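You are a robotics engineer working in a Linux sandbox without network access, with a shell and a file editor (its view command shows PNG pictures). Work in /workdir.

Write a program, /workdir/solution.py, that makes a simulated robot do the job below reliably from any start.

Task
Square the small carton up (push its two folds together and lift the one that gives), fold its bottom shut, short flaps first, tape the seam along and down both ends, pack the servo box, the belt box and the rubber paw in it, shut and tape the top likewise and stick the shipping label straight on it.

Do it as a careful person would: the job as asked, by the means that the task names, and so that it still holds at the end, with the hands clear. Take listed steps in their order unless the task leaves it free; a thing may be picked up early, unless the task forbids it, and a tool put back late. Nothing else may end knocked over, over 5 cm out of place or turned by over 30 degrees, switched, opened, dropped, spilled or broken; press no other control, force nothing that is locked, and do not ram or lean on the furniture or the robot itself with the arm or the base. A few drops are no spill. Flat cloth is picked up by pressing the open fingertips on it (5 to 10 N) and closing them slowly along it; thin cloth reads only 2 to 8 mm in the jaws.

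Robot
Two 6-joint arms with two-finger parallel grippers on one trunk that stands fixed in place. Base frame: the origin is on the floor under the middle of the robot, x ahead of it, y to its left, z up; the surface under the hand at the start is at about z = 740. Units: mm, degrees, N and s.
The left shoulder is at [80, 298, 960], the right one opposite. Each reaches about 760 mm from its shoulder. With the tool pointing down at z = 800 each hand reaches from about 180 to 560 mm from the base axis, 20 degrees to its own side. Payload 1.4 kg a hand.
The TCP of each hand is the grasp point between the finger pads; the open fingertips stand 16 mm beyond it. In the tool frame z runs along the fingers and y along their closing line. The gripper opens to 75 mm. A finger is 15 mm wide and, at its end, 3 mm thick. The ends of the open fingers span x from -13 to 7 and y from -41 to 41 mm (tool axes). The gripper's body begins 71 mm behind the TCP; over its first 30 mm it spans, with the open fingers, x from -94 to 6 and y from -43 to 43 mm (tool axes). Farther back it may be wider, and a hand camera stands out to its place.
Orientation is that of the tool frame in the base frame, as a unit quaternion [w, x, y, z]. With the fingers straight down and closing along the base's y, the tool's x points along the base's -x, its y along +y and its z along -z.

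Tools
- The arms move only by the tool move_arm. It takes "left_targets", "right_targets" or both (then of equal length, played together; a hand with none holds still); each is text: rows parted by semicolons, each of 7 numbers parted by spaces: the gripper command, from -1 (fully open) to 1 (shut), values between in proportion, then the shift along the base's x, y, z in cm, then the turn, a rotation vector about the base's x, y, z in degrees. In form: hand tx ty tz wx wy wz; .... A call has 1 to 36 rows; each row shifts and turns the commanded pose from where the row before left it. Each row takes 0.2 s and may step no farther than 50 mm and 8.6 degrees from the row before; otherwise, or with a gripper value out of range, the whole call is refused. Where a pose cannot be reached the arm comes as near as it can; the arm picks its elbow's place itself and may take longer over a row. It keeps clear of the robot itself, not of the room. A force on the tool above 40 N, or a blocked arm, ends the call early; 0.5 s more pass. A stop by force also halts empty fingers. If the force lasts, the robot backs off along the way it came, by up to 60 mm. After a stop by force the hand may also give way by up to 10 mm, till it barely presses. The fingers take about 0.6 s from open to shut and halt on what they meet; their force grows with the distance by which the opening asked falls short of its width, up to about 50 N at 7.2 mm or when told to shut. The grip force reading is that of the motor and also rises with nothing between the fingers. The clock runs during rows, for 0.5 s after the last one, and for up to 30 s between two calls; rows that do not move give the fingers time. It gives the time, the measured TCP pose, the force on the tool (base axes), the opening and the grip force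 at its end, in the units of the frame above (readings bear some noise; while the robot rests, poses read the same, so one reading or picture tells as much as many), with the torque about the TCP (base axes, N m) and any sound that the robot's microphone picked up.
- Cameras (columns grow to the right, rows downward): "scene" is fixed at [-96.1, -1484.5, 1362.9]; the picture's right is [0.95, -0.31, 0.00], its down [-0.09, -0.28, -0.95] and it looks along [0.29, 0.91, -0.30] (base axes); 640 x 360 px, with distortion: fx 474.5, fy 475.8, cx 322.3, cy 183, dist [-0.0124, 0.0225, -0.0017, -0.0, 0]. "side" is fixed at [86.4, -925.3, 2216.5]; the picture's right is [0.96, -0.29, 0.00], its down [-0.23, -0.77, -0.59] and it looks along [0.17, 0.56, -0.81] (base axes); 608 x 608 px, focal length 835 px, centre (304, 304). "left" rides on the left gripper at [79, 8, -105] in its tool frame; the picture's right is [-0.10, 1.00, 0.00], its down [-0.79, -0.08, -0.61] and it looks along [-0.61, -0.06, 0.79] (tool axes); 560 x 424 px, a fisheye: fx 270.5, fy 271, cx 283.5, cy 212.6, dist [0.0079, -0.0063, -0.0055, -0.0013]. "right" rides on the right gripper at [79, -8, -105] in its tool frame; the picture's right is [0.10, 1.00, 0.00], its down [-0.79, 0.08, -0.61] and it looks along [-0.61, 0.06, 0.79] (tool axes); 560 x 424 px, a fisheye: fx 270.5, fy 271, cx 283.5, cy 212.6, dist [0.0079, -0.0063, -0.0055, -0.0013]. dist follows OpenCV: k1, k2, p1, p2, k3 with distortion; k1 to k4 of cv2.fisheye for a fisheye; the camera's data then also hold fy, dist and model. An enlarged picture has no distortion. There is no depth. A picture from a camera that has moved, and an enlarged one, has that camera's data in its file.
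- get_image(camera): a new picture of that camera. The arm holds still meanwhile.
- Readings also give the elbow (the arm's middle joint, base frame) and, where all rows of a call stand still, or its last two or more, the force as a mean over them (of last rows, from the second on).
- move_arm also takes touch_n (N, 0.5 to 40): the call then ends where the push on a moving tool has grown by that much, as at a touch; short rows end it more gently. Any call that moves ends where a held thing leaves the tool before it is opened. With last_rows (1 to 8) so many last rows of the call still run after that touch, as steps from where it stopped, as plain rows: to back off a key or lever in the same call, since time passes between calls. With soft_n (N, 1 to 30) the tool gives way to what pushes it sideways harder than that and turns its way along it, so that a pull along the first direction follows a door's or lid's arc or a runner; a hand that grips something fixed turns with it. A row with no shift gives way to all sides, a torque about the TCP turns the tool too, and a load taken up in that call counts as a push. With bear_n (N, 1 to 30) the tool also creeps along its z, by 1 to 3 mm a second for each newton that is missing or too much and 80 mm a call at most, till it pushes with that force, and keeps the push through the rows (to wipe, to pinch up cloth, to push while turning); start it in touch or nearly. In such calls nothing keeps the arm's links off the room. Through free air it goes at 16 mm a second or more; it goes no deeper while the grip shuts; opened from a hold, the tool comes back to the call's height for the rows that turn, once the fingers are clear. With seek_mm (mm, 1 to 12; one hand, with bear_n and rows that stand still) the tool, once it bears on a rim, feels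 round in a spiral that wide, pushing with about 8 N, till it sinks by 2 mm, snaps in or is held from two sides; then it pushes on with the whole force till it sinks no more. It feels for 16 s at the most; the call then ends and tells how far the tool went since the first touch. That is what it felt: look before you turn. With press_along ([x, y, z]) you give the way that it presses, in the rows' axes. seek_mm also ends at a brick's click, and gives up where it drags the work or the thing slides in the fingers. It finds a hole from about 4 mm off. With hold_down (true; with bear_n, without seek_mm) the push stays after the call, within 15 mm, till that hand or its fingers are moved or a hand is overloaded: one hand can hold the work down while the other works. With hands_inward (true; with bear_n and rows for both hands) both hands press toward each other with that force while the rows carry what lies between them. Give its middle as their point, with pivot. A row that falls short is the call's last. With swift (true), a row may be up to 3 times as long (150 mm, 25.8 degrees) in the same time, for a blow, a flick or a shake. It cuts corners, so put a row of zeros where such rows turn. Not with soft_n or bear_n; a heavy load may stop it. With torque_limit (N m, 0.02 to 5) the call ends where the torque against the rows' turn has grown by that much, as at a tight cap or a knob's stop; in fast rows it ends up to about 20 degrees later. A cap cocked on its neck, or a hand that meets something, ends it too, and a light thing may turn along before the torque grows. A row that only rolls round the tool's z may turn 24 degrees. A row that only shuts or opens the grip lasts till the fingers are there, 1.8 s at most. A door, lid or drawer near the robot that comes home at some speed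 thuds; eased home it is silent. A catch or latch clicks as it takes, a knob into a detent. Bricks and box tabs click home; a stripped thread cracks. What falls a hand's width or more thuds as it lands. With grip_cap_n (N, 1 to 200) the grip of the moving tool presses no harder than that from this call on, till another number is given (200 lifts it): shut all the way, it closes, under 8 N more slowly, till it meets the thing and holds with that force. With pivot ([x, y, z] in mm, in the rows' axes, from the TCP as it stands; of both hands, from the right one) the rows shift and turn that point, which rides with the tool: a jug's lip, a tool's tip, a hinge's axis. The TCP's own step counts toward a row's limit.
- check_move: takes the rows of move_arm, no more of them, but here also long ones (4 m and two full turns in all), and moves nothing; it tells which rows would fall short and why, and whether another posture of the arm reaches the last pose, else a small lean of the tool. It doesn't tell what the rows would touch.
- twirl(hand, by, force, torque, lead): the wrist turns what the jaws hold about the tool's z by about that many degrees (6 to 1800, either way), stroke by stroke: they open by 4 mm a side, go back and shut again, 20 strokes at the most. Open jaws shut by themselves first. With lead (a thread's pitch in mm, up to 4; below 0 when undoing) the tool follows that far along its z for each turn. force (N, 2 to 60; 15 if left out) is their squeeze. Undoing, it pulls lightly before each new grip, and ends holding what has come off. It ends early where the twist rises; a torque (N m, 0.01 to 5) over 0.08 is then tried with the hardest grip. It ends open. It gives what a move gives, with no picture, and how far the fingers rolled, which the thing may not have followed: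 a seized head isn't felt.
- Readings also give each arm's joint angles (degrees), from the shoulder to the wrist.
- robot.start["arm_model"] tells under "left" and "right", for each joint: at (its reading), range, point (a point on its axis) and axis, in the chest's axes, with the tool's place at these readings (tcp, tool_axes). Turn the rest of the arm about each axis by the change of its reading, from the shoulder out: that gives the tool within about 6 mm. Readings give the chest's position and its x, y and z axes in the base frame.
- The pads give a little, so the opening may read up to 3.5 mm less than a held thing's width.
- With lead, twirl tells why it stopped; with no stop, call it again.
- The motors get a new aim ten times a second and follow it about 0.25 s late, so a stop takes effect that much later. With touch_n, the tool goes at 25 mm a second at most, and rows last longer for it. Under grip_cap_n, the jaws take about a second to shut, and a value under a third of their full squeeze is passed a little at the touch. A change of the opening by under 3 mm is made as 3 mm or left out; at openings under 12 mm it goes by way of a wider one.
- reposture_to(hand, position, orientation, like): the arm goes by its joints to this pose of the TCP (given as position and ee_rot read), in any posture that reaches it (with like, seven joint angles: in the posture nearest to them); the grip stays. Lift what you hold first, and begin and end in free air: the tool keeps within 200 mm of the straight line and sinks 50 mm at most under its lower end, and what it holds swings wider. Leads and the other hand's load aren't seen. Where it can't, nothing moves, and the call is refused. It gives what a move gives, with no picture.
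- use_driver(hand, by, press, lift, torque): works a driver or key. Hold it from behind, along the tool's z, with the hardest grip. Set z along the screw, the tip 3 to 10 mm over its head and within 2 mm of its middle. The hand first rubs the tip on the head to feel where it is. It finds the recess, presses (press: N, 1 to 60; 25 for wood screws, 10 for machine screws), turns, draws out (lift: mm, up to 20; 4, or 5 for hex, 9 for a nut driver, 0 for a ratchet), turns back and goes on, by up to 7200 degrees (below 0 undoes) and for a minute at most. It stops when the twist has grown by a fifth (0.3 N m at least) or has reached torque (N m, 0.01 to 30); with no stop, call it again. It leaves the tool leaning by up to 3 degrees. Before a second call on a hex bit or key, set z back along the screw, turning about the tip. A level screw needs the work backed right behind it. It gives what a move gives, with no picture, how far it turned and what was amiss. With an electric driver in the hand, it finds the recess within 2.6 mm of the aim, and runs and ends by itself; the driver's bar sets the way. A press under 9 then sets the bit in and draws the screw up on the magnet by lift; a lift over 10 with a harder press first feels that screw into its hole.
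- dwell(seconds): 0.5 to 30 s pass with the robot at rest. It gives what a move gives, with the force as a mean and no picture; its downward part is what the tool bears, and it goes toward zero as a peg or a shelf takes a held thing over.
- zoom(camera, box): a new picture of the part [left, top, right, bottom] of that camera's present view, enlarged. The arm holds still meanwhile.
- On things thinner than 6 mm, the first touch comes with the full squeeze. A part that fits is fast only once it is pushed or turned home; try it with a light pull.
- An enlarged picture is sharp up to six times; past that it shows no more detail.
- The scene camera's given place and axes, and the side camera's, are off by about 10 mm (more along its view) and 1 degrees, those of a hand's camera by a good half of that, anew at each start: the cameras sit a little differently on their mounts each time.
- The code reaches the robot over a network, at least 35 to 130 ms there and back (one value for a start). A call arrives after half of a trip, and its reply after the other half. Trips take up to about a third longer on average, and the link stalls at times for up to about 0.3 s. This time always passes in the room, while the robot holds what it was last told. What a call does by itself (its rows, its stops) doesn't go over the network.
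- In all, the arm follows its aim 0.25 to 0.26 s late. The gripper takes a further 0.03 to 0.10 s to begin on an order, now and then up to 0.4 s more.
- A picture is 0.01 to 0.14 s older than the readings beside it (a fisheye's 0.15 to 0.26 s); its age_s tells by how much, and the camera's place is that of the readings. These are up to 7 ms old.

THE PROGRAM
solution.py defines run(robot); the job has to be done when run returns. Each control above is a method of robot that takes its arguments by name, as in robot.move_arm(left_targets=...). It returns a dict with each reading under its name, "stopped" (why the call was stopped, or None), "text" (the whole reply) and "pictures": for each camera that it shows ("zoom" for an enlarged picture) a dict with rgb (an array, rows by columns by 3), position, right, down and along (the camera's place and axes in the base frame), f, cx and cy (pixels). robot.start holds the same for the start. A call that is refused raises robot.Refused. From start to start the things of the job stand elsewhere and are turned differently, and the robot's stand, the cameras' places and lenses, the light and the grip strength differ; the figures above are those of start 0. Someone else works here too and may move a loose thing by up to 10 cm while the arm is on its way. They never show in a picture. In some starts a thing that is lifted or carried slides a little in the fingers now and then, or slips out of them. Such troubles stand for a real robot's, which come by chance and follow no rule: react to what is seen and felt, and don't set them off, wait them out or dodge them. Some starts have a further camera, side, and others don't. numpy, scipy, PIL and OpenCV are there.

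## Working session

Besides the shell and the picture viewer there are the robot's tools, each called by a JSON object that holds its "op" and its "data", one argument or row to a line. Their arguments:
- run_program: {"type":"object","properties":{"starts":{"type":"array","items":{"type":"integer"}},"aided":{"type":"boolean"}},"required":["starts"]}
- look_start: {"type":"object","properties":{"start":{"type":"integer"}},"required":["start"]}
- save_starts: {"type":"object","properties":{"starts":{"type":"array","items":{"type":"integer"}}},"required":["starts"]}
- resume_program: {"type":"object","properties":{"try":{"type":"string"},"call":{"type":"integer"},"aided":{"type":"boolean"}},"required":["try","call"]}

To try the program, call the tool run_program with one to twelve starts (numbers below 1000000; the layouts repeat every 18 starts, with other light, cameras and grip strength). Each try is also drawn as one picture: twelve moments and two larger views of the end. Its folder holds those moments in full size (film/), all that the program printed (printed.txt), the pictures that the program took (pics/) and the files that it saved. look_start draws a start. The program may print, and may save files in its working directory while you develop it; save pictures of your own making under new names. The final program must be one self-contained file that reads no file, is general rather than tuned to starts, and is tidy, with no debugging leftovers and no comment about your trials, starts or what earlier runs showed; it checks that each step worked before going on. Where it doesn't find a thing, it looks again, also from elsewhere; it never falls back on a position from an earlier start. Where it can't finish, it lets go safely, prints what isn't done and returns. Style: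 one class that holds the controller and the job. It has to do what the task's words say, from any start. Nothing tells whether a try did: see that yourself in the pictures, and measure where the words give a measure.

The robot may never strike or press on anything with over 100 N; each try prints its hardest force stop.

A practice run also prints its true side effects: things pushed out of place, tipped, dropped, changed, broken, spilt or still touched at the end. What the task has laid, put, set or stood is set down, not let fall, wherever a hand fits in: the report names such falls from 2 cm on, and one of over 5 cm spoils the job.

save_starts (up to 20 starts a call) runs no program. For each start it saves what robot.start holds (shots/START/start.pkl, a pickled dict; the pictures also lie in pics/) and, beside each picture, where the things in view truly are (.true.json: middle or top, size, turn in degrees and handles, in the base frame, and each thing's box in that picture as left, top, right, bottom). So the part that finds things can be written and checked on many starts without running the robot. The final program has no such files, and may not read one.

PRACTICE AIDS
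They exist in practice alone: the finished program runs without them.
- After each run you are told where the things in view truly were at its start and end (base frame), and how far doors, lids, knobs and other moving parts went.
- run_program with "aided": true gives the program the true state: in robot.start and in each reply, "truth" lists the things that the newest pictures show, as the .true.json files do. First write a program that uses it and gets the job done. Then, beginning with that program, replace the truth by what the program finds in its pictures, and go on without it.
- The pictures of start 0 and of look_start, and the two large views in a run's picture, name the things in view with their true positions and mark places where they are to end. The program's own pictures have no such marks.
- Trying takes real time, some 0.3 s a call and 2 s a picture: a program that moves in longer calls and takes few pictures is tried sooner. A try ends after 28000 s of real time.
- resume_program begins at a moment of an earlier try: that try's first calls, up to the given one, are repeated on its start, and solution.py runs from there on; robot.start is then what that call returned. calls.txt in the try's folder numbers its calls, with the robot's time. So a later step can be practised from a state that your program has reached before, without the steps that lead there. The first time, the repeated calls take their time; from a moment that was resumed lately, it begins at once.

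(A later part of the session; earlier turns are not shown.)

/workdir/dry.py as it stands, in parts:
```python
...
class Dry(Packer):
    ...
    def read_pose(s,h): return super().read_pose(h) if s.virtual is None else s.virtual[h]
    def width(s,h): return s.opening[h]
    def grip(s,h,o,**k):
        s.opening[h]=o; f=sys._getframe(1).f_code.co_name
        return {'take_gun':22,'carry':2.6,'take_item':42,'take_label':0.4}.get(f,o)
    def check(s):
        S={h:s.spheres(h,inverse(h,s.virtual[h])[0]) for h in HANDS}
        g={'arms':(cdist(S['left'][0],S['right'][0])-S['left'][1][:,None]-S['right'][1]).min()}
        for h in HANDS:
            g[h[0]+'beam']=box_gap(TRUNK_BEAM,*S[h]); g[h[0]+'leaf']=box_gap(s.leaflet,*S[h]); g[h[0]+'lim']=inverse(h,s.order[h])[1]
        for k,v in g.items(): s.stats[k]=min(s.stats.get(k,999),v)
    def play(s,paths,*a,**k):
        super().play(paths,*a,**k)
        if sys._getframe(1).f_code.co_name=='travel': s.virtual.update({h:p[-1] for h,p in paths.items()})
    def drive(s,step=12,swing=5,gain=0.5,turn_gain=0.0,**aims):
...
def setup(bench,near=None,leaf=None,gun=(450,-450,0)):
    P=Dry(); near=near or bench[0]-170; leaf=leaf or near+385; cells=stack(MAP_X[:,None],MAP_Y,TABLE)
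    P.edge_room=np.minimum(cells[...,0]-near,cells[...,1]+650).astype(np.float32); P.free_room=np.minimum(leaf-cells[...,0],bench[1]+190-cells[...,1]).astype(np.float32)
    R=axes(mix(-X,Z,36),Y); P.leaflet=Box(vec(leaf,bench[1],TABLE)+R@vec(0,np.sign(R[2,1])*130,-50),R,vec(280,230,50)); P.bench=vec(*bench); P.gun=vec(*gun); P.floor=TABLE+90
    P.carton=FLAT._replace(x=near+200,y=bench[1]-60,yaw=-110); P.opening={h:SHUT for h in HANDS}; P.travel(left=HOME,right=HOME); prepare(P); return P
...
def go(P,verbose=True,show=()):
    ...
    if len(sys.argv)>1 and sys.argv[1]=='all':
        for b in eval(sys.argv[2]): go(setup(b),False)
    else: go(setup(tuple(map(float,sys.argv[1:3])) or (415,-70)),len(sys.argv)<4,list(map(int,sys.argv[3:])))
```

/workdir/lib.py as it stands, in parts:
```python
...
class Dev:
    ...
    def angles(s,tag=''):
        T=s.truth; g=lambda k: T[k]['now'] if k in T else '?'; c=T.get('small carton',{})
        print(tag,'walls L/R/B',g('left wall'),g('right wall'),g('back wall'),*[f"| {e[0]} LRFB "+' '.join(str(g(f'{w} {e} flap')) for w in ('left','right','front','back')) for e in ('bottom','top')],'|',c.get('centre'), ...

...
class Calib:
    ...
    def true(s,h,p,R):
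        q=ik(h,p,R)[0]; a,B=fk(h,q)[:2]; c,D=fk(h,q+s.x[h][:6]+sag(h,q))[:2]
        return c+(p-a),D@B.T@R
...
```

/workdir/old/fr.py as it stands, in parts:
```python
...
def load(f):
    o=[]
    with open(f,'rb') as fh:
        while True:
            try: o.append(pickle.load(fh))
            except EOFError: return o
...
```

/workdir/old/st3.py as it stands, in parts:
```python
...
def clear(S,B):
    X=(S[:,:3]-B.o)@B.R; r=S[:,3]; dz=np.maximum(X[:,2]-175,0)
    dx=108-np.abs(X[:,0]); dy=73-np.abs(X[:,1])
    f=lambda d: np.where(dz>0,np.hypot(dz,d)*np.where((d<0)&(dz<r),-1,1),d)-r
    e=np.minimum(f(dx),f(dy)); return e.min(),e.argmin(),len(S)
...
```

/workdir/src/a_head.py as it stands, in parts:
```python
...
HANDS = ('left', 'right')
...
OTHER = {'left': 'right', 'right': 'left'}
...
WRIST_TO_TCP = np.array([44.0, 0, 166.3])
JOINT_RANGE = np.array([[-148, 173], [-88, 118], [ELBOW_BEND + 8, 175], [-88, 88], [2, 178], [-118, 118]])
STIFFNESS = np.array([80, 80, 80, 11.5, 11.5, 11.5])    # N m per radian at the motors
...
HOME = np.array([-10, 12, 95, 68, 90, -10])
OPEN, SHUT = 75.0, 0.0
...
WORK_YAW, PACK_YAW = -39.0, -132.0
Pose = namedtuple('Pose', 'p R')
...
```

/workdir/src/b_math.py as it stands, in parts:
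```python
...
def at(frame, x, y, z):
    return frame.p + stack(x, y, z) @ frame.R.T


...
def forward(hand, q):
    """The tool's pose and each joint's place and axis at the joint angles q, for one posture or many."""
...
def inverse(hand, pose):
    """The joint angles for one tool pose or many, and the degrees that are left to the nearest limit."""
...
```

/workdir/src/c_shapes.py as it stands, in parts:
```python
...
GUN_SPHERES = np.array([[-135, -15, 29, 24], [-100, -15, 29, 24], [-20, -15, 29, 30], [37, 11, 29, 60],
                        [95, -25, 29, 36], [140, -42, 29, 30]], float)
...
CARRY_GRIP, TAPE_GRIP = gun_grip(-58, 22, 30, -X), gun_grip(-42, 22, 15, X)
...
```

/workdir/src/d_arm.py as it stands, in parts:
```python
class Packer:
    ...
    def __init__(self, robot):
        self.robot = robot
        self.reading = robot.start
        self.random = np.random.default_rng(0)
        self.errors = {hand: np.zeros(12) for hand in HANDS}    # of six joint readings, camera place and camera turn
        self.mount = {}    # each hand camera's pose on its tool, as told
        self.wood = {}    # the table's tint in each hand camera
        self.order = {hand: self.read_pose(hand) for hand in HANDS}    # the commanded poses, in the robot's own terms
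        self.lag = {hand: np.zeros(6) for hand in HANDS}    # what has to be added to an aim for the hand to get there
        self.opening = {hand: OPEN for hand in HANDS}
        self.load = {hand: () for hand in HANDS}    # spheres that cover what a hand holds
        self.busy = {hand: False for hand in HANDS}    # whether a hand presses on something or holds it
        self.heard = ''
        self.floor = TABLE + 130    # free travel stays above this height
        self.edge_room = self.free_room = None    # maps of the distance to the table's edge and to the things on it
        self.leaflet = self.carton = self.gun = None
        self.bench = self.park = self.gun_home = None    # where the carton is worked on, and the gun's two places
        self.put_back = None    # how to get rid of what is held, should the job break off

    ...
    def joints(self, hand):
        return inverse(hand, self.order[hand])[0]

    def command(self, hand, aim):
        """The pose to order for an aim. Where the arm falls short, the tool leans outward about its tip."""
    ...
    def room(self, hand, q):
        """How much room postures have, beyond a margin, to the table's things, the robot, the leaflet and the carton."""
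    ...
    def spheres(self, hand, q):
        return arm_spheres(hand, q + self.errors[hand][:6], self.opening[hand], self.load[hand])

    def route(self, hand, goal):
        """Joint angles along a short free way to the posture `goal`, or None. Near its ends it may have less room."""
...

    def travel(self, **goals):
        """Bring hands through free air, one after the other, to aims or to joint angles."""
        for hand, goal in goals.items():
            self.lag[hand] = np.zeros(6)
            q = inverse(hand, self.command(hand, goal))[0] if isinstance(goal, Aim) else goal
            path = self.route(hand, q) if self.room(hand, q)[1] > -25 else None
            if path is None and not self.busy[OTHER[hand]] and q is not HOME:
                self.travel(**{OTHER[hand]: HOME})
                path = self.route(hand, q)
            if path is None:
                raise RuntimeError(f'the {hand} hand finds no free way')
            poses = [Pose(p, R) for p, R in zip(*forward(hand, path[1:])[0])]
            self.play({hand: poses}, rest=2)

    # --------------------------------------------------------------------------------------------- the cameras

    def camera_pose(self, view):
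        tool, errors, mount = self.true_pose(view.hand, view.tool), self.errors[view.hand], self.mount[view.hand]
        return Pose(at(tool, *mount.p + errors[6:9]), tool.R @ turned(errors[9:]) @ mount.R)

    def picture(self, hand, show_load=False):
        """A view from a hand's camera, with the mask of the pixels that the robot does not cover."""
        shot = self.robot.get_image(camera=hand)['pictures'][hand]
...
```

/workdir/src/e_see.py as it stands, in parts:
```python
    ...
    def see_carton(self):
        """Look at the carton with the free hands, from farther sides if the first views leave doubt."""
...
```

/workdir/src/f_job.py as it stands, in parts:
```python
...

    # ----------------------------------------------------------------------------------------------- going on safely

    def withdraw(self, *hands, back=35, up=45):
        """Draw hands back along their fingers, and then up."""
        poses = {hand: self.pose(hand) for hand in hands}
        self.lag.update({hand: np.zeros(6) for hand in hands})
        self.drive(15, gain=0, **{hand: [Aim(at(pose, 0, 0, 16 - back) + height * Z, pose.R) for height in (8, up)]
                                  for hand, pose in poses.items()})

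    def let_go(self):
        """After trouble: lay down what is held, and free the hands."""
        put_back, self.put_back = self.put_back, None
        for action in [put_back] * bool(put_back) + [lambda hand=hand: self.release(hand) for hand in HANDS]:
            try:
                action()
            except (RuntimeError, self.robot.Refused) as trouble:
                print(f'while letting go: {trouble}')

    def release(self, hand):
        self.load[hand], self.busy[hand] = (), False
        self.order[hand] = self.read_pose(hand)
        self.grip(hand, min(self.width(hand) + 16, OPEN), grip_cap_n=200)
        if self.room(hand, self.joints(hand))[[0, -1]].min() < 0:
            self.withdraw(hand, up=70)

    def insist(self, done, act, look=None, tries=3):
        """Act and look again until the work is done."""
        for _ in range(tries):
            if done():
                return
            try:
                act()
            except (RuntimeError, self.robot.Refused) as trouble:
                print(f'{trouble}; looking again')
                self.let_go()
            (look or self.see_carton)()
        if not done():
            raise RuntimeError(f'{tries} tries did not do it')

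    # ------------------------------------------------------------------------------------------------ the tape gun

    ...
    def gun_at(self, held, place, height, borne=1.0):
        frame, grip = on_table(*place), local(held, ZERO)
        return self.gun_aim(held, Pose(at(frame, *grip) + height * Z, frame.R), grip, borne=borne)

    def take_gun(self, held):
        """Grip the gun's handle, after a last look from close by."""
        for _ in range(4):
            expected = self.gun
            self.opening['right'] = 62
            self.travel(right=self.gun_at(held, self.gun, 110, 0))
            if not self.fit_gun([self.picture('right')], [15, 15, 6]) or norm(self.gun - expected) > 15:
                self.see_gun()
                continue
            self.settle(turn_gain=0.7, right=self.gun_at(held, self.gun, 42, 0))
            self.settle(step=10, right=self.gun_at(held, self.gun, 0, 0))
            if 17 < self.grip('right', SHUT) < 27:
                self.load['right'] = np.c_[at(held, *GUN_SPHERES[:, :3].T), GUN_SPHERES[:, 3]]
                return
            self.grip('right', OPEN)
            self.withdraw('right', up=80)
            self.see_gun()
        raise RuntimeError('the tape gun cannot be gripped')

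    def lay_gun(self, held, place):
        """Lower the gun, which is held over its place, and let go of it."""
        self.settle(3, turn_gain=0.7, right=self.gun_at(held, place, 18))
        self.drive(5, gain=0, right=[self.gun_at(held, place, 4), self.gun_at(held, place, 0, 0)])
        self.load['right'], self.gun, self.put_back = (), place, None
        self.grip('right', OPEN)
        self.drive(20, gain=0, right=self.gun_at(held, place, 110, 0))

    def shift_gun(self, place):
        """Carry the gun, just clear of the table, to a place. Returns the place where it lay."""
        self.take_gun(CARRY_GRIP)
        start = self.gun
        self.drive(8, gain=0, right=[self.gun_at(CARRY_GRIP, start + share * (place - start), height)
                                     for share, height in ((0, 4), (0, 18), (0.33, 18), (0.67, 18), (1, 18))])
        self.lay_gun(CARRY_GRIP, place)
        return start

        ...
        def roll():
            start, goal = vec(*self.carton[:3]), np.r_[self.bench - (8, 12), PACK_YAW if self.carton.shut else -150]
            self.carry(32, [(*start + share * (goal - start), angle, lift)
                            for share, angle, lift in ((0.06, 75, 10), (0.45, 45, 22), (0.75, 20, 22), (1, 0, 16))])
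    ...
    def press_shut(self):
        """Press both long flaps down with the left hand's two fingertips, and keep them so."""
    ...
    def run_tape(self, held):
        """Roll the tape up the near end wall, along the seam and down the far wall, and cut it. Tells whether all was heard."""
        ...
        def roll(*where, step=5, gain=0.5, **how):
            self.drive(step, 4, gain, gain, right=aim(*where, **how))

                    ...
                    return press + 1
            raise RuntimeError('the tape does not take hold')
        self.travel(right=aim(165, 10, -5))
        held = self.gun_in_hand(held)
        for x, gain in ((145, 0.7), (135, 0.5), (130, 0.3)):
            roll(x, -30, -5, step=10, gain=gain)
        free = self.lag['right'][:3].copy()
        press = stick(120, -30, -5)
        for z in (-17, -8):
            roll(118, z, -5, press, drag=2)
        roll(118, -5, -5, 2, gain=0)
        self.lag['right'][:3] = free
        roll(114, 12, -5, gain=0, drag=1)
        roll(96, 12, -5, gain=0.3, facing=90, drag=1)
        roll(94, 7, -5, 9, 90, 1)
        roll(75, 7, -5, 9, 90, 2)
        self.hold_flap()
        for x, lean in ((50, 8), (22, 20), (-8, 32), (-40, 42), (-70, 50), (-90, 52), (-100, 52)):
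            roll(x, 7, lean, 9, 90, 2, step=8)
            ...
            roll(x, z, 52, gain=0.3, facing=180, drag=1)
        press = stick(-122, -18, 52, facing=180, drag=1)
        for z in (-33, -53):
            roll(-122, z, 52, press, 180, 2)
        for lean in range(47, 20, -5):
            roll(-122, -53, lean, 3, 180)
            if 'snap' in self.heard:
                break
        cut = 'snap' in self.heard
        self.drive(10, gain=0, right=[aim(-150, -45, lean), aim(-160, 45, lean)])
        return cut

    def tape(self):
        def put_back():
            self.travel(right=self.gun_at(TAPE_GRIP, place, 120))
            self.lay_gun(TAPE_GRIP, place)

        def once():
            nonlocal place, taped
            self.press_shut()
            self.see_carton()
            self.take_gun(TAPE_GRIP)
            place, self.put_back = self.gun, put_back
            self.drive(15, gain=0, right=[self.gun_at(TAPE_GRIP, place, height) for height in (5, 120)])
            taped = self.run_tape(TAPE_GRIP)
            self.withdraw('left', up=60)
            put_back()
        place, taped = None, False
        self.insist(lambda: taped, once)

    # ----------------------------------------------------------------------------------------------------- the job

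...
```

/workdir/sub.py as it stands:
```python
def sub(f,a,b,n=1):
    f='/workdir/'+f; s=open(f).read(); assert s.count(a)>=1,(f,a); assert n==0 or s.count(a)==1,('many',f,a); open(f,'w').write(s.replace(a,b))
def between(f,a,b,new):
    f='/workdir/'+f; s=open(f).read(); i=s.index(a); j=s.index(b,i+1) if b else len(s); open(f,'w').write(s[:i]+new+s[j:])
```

```bash
cd /workdir && python3 - <<'E'
from sub import *
sub('src/a_head.py','ELBOW_BEND + 8','ELBOW_BEND + 19')
between('src/f_job.py','    def let_go(','    def insist(','''    def release(self, hand):
        self.load[hand], self.busy[hand], self.order[hand] = (), False, self.read_pose(hand)
        self.grip(hand, min(self.width(hand) + 16, OPEN), grip_cap_n=200)
        if self.room(hand, self.joints(hand))[[0, -1]].min() < 0:
            self.withdraw(hand, up=70)

    def let_go(self):
        """After trouble: free the hands. What one of them carries is laid down, or else kept in it."""
        for hand in sorted(HANDS, key=lambda hand: hand in self.put_back):
            for _ in range(3):
                try:
                    self.put_back[hand]() if hand in self.put_back else self.release(hand)
                    break
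                except (RuntimeError, self.robot.Refused) as trouble:
                    print(f'while letting go: {trouble}')

''')
sub('src/f_job.py','''                self.let_go()
            (look or''','''                self.let_go()
                if self.put_back:
                    raise
            (look or''')
sub('src/d_arm.py',"self.put_back = None    # how to get rid of what is held, should the job break off","self.put_back = {}    # how to lay down what a hand carries, should the job break off")
sub('src/f_job.py',"""        self.load['right'], self.gun, self.put_back = (), place, None
""","""        self.load['right'], self.gun = (), place
        self.put_back.clear()
""")
sub('src/f_job.py',"""            if 17 < self.grip('right', SHUT) < 27:
                self.load['right'] = np.c_[at(held, *GUN_SPHERES[:, :3].T), GUN_SPHERES[:, 3]]
""","""            if 17 < self.grip('right', SHUT) < 27:
                self.load['right'] = np.c_[at(held, *GUN_SPHERES[:, :3].T), GUN_SPHERES[:, 3]]
                self.put_back['right'] = lambda: self.bring_gun_back(held)
""")
sub('src/f_job.py',"""    def shift_gun(""","""    def bring_gun_back(self, held):
        self.travel(right=self.gun_at(held, self.gun, 120))
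        self.lay_gun(held, self.gun)

    def shift_gun(""")
between('src/f_job.py',"        cut = 'snap' in self.heard","    # ------------------------------------------------------------------------------------------------"+"----- the job","""        cut = 'snap' in self.heard
        roll(-142, -50, lean, step=10, gain=0)
        self.withdraw('left', up=60)
        self.travel(left=HOME)
        roll(-150, 45, lean, step=12, gain=0)
        return cut

    def tape(self):
        def once():
            nonlocal taped
            self.press_shut()
            self.see_carton()
            self.take_gun(TAPE_GRIP)
            self.drive(15, gain=0, right=[self.gun_at(TAPE_GRIP, self.gun, height) for height in (5, 120)])
            taped = self.run_tape(TAPE_GRIP)
            self.bring_gun_back(TAPE_GRIP)
        taped = False
        self.insist(lambda: taped, once)

""")
sub('src/f_job.py',"""        for z in (-17, -8):
            roll(118, z, -5, press, drag=2)
        roll(118, -5, -5, 2, gain=0)""","""        for z in (-21, -14):
            roll(118, z, -5, press, drag=1.5)
        roll(118, -7, -5, 2, gain=0)""")
between('src/d_arm.py',"    def travel(","    # ---------------------------------------------------------------------------------------------"+" the cameras",'''    def travel(self, **goals):
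        """Bring hands through free air, one after the other, to aims or to joint angles."""
        for hand, goal in goals.items():
            self.lag[hand] = np.zeros(6)
            q = inverse(hand, self.command(hand, goal))[0] if isinstance(goal, Aim) else goal
            path = self.route(hand, q) if self.room(hand, q)[1] > -25 else None
            if path is None and not self.busy[OTHER[hand]] and q is not HOME:
                self.travel(**{OTHER[hand]: HOME})
                path = self.route(hand, q)
            if path is None:
                raise RuntimeError(f'the {hand} hand finds no free way')
            poses = [Pose(p, R) for p, R in zip(*forward(hand, path[1:])[0])]
            self.play({hand: poses}, rest=2)

''')
sub('dry.py',"        g={'arms':","        L=s.load; s.load={h:() for h in HANDS}; S0={h:s.spheres(h,inverse(h,s.virtual[h])[0]) for h in HANDS}; s.load=L; S,S1=S0,S\n        g={'arms':")
sub('dry.py',"        for h in HANDS:\n            g[h[0]+'beam']","        S=S1\n        for h in HANDS:\n            g[h[0]+'beam']")
sub('dry.py',"        for b in eval(sys.argv[2]): go(setup(b),False)","        for b in eval(sys.argv[2]):\n            if len(b)>2: WORK_YAW=b[2]; print(b[2],end=' ')\n            go(setup(b[:2]),False)")
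E
python3 dry.py all "[(425,-70,-30),(425,-70,-39),(425,-70,-50),(430,-115,-30),(430,-115,-39),(430,-115,-50),(405,-110,-39),(465,-60,-39)]" | cut -c1-400
```

```text
-30 [425. -70.] 3:arms 34 | 4:rlean -4 | 5:rlean -6 | 6:llean -2 arms 40 rlean -18 | 9 FAIL the left hand cannot reach [ 251. -177.  936.] ['tip_over', 'clasp', 'drive', 'command']
-39 [425. -70.] 3:arms 34 | 4:rlean -4 | 5:rlean -4 | 6:rlean -14 | 9:rlean -10 | 13:rlean -4
-50 [425. -70.] 3:arms 34 | 4:rlean -4 | 5:rlean -2 | 6:rlean -10 | 8:llean -10 arms 18 | 15:arms 25
-30 [ 430. -115.] 3:arms 35 rlean -4 | 4:rlean -4 | 5:rlean -6 | 6:llean -6 arms 35 rlean -18 | 9 FAIL the left hand cannot reach [ 286. -153.  928.] ['tip_over', 'clasp', 'drive', 'command']
-39 [ 430. -115.] 3:arms 35 rlean -4 | 4:rlean -4 | 5:rlean -2 | 6:llean -2 rlean -14 | 7:llean -2 | 9:arms 27 rlean -12 | 13:rlean -4
-50 [ 430. -115.] 3:arms 35 rlean -4 | 4:rlean -4 | 6:llean -6 rlean -10 | 7:llean -6 | 8:llean -20 arms 14 | 9:rlean -2 | 15:llean -4
-39 [ 405. -110.] 3:arms 37 | 4:rlean -4 | 6:rlean -12 | 9:rlean -10
-39 [465. -60.] 3:arms 30 rlean -4 | 4:rlean -6 | 5:rlean -10 | 6:llean -2 rlean -22 | 7:llean -2 | 8:llean -6 | 9:rlean -16 | 12:rlean -2 | 13:rlean -14
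```

```bash
cd /workdir && ls shots/3 shots/3/pics; python3 - <<'E'
import json,cv2,numpy as np,glob
ims=[]
for s in range(18):
    f=glob.glob(f'shots/{s}/pics/*left.png')[0]; im=cv2.imread(f); T=json.load(open(f.replace('.png','.true.json')))
    T=T if isinstance(T,list) else T.get('things',T)
    if s==0: print([t for t in T if 'carton' not in t['name']][:6])
    B=np.array([t['box'] for t in T if t['name'] in ('servo box','belt box','rubber paw','shipping label')])
    if len(B)==0: continue
    c=(B[:,:2].min(0)+B[:,2:].max(0))/2; w=260
    im=cv2.getRectSubPix(im,(w,w),(float(np.clip(c[0],130,430)),float(np.clip(c[1],130,294)))); cv2.putText(im,str(s),(3,14),0,0.5,(0,255,255)); ims.append(im)
while len(ims)%6: ims.append(0*ims[0])
cv2.imwrite('v/a.png',np.vstack([np.hstack(ims[i:i+6]) for i in range(0,len(ims),6)]))
E
```

```text
shots/3:
pics
start.pkl

shots/3/pics:
000_left.json
000_left.png
000_left.true.json
000_right.json
000_right.png
000_right.true.json
000_scene.json
000_scene.png
000_scene.true.json
000_side.json
000_side.png
000_side.true.json
[{'name': 'servo box', 'centre': [389.0, 236.0, 764.0], 'size': [62.0, 44.0, 32.0], 'yaw': 114.0, 'tilt': 0, 'foot_top_z': [748.0, 780.0], 'box': [219, 108, 284, 171]}, {'name': 'belt box', 'centre': [294.0, 255.0, 761.0], 'size': [90.0, 40.0, 26.0], 'yaw': 109.0, 'tilt': 0, 'foot_top_z': [748.0, 774.0], 'box': [206, 25, 302, 96]}, {'name': 'rubber paw', 'centre': [350.0, 333.0, 764.0], 'size': [44.0, 44.0, 33.0], 'yaw': -69.0, 'tilt': 0, 'foot_top_z': [748.0, 781.0], 'box': [307, 76, 348, 116]}, {'name': 'shipping label', 'centre': [541.0, 209.0, 815.0], 'size': [76.0, 114.0, 0.0], 'yaw': -98.0, 'tilt': 0, 'foot_top_z': [814.0, 816.0], 'box': [223, 227, 280, 287]}, {'name': 'order board', 'centre': [335.0, 271.0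, 744.0], 'size': [200.0, 160.0, 8.0], 'yaw': 111.0, 'tilt': 0, 'foot_top_z': [740.0, 748.0], 'box': [160, -3, 377, 177]}, {'name': 'label feeder', 'centre': [567.0, 205.0, 777.0], 'size': [120.0, 118.0, 75.0], 'yaw': -98.0, 'tilt': 0, 'foot_top_z': [740.0, 815.0], 'box': [222, 213, 295, 296]}]
```

View /workdir/v/a.png

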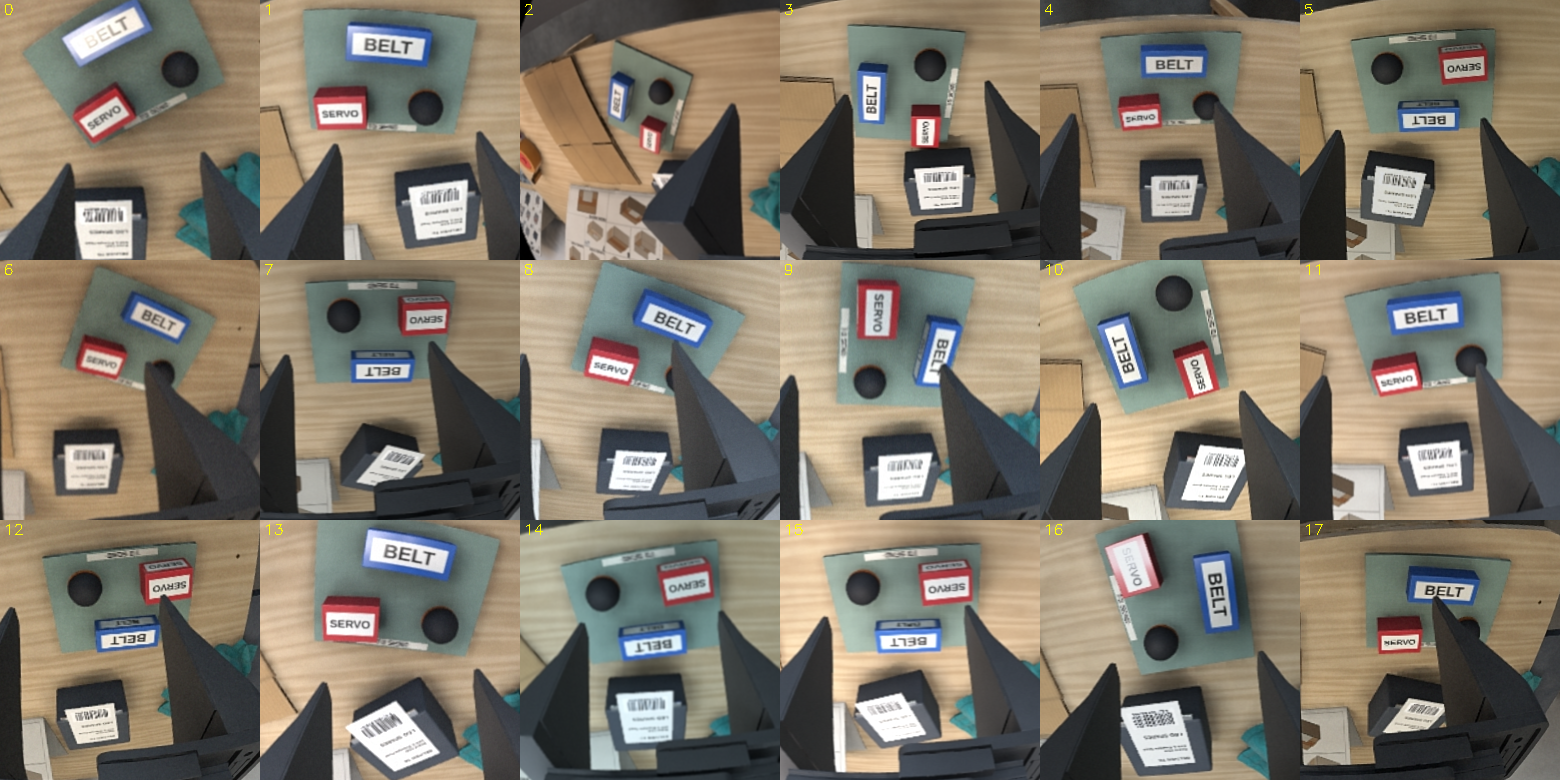

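```bash
cd /workdir && ls && wc -l src/*.py && cat src/a_head.py src/b_math.py
```

```text
c.py
dev.py
devx.py
dry.py
dryx.py
geo.py
lib.py
m.sh
mk.py
mont.py
n.sh
off.py
old
pics
runs
shots
solution.py
src
start0
sub.py
t1.py
t2.py
t3.py
top.py
txt.py
v
x1.py
   69 src/a_head.py
  280 src/b_math.py
  211 src/c_shapes.py
  258 src/d_arm.py
  150 src/e_see.py
  543 src/f_job.py
 1511 total
"""Make up, pack, tape and label a small carton with a two-armed robot.

The arms are soft and read their poses some millimetres wrong. So the job begins with a survey, in which
the hand cameras calibrate the arms and map the table. From then on each step looks, acts and looks again.
Units are mm, degrees and N, and places are given in the base frame unless they say otherwise.
"""
from collections import namedtuple
from types import SimpleNamespace

import cv2
import numpy as np
from scipy.linalg import block_diag
from scipy.spatial.distance import cdist
from scipy.spatial.transform import Rotation

X, Y, Z = np.eye(3)
ZERO = np.zeros(3)
TABLE = 740.0

# The robot
HANDS = ('left', 'right')
SIDE = {'left': -1, 'right': 1}
OTHER = {'left': 'right', 'right': 'left'}
SHOULDER = {'left': np.array([60.0, 300, 960]), 'right': np.array([60.0, -300, 960])}
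SHOULDER_LINK, UPPER_ARM, FOREARM, WRIST_LINK, ELBOW_BEND = 20.0, 264.0, 252.25, 74.0, 13.76
WRIST_TO_TCP = np.array([44.0, 0, 166.3])
JOINT_RANGE = np.array([[-148, 173], [-88, 118], [ELBOW_BEND + 19, 175], [-88, 88], [2, 178], [-118, 118]])
STIFFNESS = np.array([80, 80, 80, 11.5, 11.5, 11.5])    # N m per radian at the motors
PLAY = np.array([0, 0.04, 0.12, 0.35, 1.0, 0])          # degrees per N m that the motors do not read
HOME = np.array([-10, 12, 95, 68, 90, -10])
OPEN, SHUT = 75.0, 0.0
TIP = np.array([0, 0, 16.0])
CAMERA = np.array([79.0, 0, -105])
GAZE = np.array([-0.3, 0, 0.954])                       # the line of sight that the fingers leave free
SURVEY_JOINTS = np.array([[0, 19, 106, 49, 131, -84], [27, 15, 119, 1, 99, -86], [24, 42, 60, 77, 78, -93],
                          [31, 40, 89, 76, 144, -101], [62, 14, 131, 62, 143, 3], [51, 31, 78, 72, 93, 103],
                          [19, 26, 93, 52, 53, 77], [-6, 16, 107, 56, 49, 78], [-31, 10, 140, -15, 43, 101]])

MAP_STEP = 5.0
MAP_X, MAP_Y = np.arange(150, 800, MAP_STEP), np.arange(-780, 500, MAP_STEP)

# The carton: inner size, the heights of its walls (the short ones are lower), and its flaps
LENGTH, WIDTH, CARD, FLAP = 220.0, 150.0, 3.5, 76.0
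HINGES = np.array([44.0, 44, 48, 48])    # from the middle of the walls at -x, +x, -y and +y
CREASE_MOMENTS = (300.0, 300, 420, 420)    # N mm
SHORT, LONG = (0, 1), (3, 2)    # the flaps that the left and the right hand fold

# The tape gun as it lies on its side, with x from its handle to its roller
HUB = np.array([37.0, 11, 29])
HANDLE = np.array([-90.0, -15, 29])
ROLLER = np.array([143.0, -45, 29])
GUN_CENTRE, GUN_WEIGHT = np.array([15.0, -5, 26]), 5.0

# The carton's heading while it is folded and taped, and while it is packed
WORK_YAW, PACK_YAW = -39.0, -132.0

Pose = namedtuple('Pose', 'p R')
Box = namedtuple('Box', 'p R half')
# The tool's point `tip` is to be at p and to exert force and moment there; along `gives` it goes where the work lets it.
Aim = namedtuple('Aim', 'p R tip force moment gives', defaults=(TIP, ZERO, ZERO, ZERO))

# The carton's middle and heading, the angle between its walls, the fold of the flaps at the end that is worked on,
# whether it lies on a long wall, and whether its other end is shut.
Carton = namedtuple('Carton', 'x y yaw wall flaps lying shut')
# A thing's parts for many guesses at once: their middles, their half axes as columns, and which of them are round.
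Solids = namedtuple('Solids', 'centres halves round')

TRUNK_BEAM = Box(np.array([60.0, 0, 821]), np.eye(3), np.array([100, 400, 36]))


# ---------------------------------------------------------------------------------------------------- geometry

def vec(*values):
    return np.array(values, float)


def stack(*parts):
    """Join arrays of like or broadcastable shape along a new last axis."""
    return np.stack(np.broadcast_arrays(*parts), -1).astype(float)


def norm(v):
    return np.linalg.norm(v, axis=-1)


def unit(v):
    return v / (norm(v)[..., None] + 1e-12)


def dot(a, b):
    return (a * b).sum(-1)


def sind(angle):
    return np.sin(np.radians(angle))


def cosd(angle):
    return np.cos(np.radians(angle))


def atand(y, x):
    return np.degrees(np.arctan2(y, x))


def wrap(angle, period=360):
    return (angle + period / 2) % period - period / 2


def heading(angle):
    return stack(cosd(angle), sind(angle), 0)


def mix(a, b, angle):
    """The direction that lies `angle` from a toward b, which is square to it."""
    return cosd(angle)[..., None] * a + sind(angle)[..., None] * b


def spin(axis, angle):
    return turned(np.outer(angle, unit(axis))).reshape(np.shape(angle) + (3, 3))


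def turned(rotation_vector):
    return Rotation.from_rotvec(rotation_vector, degrees=True).as_matrix()


def rotvec(R):
    return Rotation.from_matrix(R).as_rotvec(degrees=True)


def axes(z, x):
    """The orientation with this z axis whose x axis is nearest to x."""
    z = unit(z)
    x = unit(x - z * dot(x, z)[..., None])
    return stack(x, np.cross(z, x), z)


def jaw_axes(z, closing, camera_side):
    """The tool orientation with its fingers along z, closing along that line, the camera toward that side."""
    x = np.cross(closing, z)
    return axes(z, x if x @ camera_side > 0 else -x)


def on_table(x, y, yaw):
    return Pose(vec(x, y, TABLE), spin(Z, yaw))


def at(frame, x, y, z):
    return frame.p + stack(x, y, z) @ frame.R.T


def way(frame, x, y, z):
    return frame.R @ vec(x, y, z)


def local(frame, points):
    return (points - frame.p) @ frame.R


def yaw_of(frame):
    return atand(frame.R[1, 0], frame.R[0, 0])


def grid(*ranges):
    """All combinations of the given values, one in each row."""
    return stack(*np.meshgrid(*ranges, indexing='ij')).reshape(-1, len(ranges))


def box_gap(box, centres, radii):
    """How far the nearest of some spheres is from a box."""
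    beyond = np.abs(local(box, centres)) - box.half
    return (norm(np.maximum(beyond, 0)) + np.minimum(beyond.max(-1), 0) - radii).min(-1)


# -------------------------------------------------------------------------------------------------- kinematics

def forward(hand, q):
    """The tool's pose and each joint's place and axis at the joint angles q, for one posture or many."""
    side = SIDE[hand]
    turn, shoulder, elbow, pitch, swing, roll = np.moveaxis(np.asarray(q, float), -1, 0)
    out, across = heading(side * turn), heading(side * turn + 90)
    first = SHOULDER[hand] + 0 * out
    second = first + SHOULDER_LINK * out
    third = second + UPPER_ARM * mix(Z, out, shoulder)
    fourth = third + FOREARM * mix(Z, out, shoulder + elbow - ELBOW_BEND)
    last_link = mix(Z, out, shoulder + elbow + pitch)
    wrist = fourth + WRIST_LINK * last_link
    hinge = np.cross(across, last_link)
    z = mix(last_link, across, side * (90 - swing))
    x = mix(hinge, np.cross(z, hinge), side * roll)
    R = stack(x, np.cross(z, x), z)
    places = np.stack([first, second, third, fourth, wrist, wrist], -2)
    directions = np.stack([side * Z + 0 * out, across, across, across, side * hinge, side * z], -2)
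    return Pose(wrist + R @ WRIST_TO_TCP, R), places, directions


def inverse(hand, pose):
    """The joint angles for one tool pose or many, and the degrees that are left to the nearest limit."""
    side = SIDE[hand]
    x, z = pose.R[..., 0], pose.R[..., 2]
    wrist = pose.p - pose.R @ WRIST_TO_TCP - SHOULDER[hand]
    turn = atand(wrist[..., 1], wrist[..., 0])
    out, across = heading(turn), heading(turn + 90)
    slope = atand(dot(z, out), z[..., 2]) % 360
    last_link = mix(Z, out, slope)
    span = wrist - WRIST_LINK * last_link - SHOULDER_LINK * out
    cosine = (dot(span, span) - UPPER_ARM ** 2 - FOREARM ** 2) / (2 * UPPER_ARM * FOREARM)
    bend = np.degrees(np.arccos(np.clip(cosine, -1, 1)))
    shoulder = atand(dot(span, out), span[..., 2]) - atand(FOREARM * sind(bend), UPPER_ARM + FOREARM * cosd(bend))
    hinge = np.cross(across, last_link)
    q = stack(side * turn, shoulder, bend + ELBOW_BEND, slope - shoulder - bend - ELBOW_BEND,
              90 - side * atand(dot(z, across), dot(z, last_link)), side * atand(dot(np.cross(hinge, x), z), dot(hinge, x)))
    margin = np.minimum(q - JOINT_RANGE[:, 0], JOINT_RANGE[:, 1] - q).min(-1)
    return q, margin - 500 * np.maximum(cosine - 1, 0)


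def shifted(hand, pose, change):
    """The pose that results when the joints turn by change(tool pose, joint places, joint axes)."""
    q = inverse(hand, pose)[0]
    before, places, directions = forward(hand, q)
    after = forward(hand, q + change(before, places, directions))[0]
    return Pose(pose.p + after.p - before.p, after.R @ before.R.T @ pose.R)


def droop(tool, places, directions):
    """The degrees by which each joint gives under the arm's own weight, unseen by its motor."""
    centres = [places[1:3].mean(0), places[2:4].mean(0), places[3], places[4], at(tool, -44, 0, -100)]
    moments = np.cross(np.array(centres) - places[:, None], -9.81e-3 * Z)
    return PLAY * dot(np.triu(np.tile([1.0, 1.0, 0.4, 0.35, 0.8], (6, 1)), -1), dot(moments, directions[:, None]))


def loaded(hand, pose, point, force, moment):
    """The pose to command so that the soft arm, standing at `pose`, exerts a force at `point` and a moment."""
    def wind_up(_, places, directions):
        return np.degrees(dot(directions, np.cross(point - places, force) / 1000 + moment) / STIFFNESS)
    return shifted(hand, pose, wind_up)


def arm_spheres(hand, q, opening, load=()):
    """Centres and radii of spheres that cover an arm, its hand and the load's spheres (in tool axes)."""
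    tool, places, directions = forward(hand, q)
    fingers = [(x, side * (opening / 2 + y), z, r) for side in (-1, 1) for x, y, z, r in
               ((1, 2, 10, 7), (-3, 4, -5, 11), (-7, 8, -25, 16), (-8, 14, -50, 17), (-38, 10, -50, 17))]
    body = [(x, y, -84, 22) for x in (-74, -44, -14) for y in (-30, 0, 30)]
    rest = [(-44, 0, -122, 34), (15, 0, -112, 12), (48, 0, -112, 12), (84, -8 * SIDE[hand], -112, 19)]
    held = np.array(fingers + body + rest + list(load), float)
    centres = [tool.p[..., None, :] + held[:, :3] @ np.swapaxes(tool.R, -1, -2)]
    for joint, count in ((1, 6), (2, 7), (3, 3)):
        share = np.linspace(0, 1, count)[:, None]
        centres.append((1 - share) * places[..., [joint], :] + share * places[..., [joint + 1], :])
    centres.append(places[..., [4], :] - 45 * SIDE[hand] * directions[..., [4], :])
    return np.concatenate(centres, -2), np.r_[held[:, 3], np.full(17, 38.0)]


# ----------------------------------------------------------------------------------------------------- cameras

def distort(lens, angle):
    k, square = lens.dist, angle * angle
    return 1 + square * (k[0] + square * (k[1] + square * (k[2] + square * k[3])))


def pixels(lens, points):
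    """Where a fisheye lens shows points that are given in its own axes."""
    radius = np.hypot(points[..., 0], points[..., 1]) + 1e-9
    angle = np.arctan2(radius, points[..., 2])
    return points[..., :2] * (angle * distort(lens, angle) / radius)[..., None] * lens.focal + lens.centre


def bearings(lens, uv):
    """The directions, in the camera's own axes, in which pixels look."""
    flat = (uv - lens.centre) / lens.focal
    angle = radius = norm(flat) + 1e-9
    for _ in range(6):
        angle = radius / distort(lens, angle)
    return stack(*np.moveaxis(flat, -1, 0) * np.sin(angle) / radius, np.cos(angle))


def project(view, points):
    return pixels(view, local(view, points))


def on_level(view, uv, height):
    """The points at the given height that pixels show."""
    rays = bearings(view, uv) @ view.R.T
    return view.p + rays * ((height - view.p[2]) / rays[..., 2:])


def sample(image, uv):
    """An image's values at any array of pixel places; zero outside it."""
    flat = uv.reshape(-1, 2).astype(np.float32)
    padded = np.pad(flat, ((0, -len(flat) % 512), (0, 0))).reshape(-1, 512, 2)
    values = cv2.remap(image, padded, None, cv2.INTER_LINEAR)
    return values.reshape(-1, *image.shape[2:])[:len(flat)].reshape(uv.shape[:-1] + image.shape[2:])


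def feature_tracks(views):
    """Lists of (view number, pixel) that show one and the same feature."""
    sift = cv2.SIFT_create(2000, contrastThreshold=0.012)
    found = []
    for view in views:
        keys, looks = sift.detectAndCompute(cv2.cvtColor(view.rgb, cv2.COLOR_RGB2GRAY), view.clear)
        uv = np.array([key.pt for key in keys]) - 0.25
        found.append((uv, np.sqrt(looks / looks.sum(1, keepdims=True)), bearings(view, uv)))
    parent = {}

    def root(item):
        while parent.setdefault(item, item) != item:
            item = parent[item]
        return item

    for i, (_, looks_i, rays_i) in enumerate(found):
        for j, (_, looks_j, rays_j) in enumerate(found[:i]):
            likeness = looks_i @ looks_j.T
            planes = np.cross(unit(views[i].p - views[j].p), rays_i @ views[i].R.T)
            likeness[np.abs(planes @ views[j].R @ rays_j.T) > 0.15] = 0
            a, b = np.arange(len(likeness)), likeness.argmax(1)
            best, mutual = likeness[a, b], likeness.argmax(0)[b] == a
            likeness[a, b] = 0
            keep = mutual & (1 - best < 0.6 * (1 - likeness.max(1)))
            a, b = a[keep], b[keep]
            if len(a) < 12:
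                continue
            agree = cv2.findEssentialMat(rays_i[a, :2] / rays_i[a, 2:], rays_j[b, :2] / rays_j[b, 2:], np.eye(3),
                                         cv2.RANSAC, 0.999, 1 / views[i].focal[0])[1]
            if agree is not None and agree.sum() >= 12:
                for m, n in zip(a[agree.ravel() > 0], b[agree.ravel() > 0]):
                    parent[root((i, m))] = root((j, n))
    tracks = {}
    for item in list(parent):
        tracks.setdefault(root(item), []).append(item)
    return [[(i, found[i][0][k]) for i, k in track] for track in tracks.values()
            if len({i for i, _ in track}) == len(track)]


def sum_by(index, values, count):
    total = np.zeros((count,) + values.shape[1:])
    np.add.at(total, index, values)
    return total


def triangulate(eyes, rays, point_of, count):
    """The points where bundles of rays meet, and which of them lie sensibly in front of their cameras."""
    square = np.eye(3) - rays[:, :, None] * rays[:, None, :]
    points = np.linalg.solve(sum_by(point_of, square, count) + 1e-9 * np.eye(3),
                             sum_by(point_of, square @ eyes[..., None], count))[..., 0]
    seen = points[point_of] - eyes
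    wrong = (dot(unit(seen), rays) < 0.95) | (norm(seen) < 120) | (norm(seen) > 4000)
    return points, np.bincount(point_of, wrong, count) == 0
```

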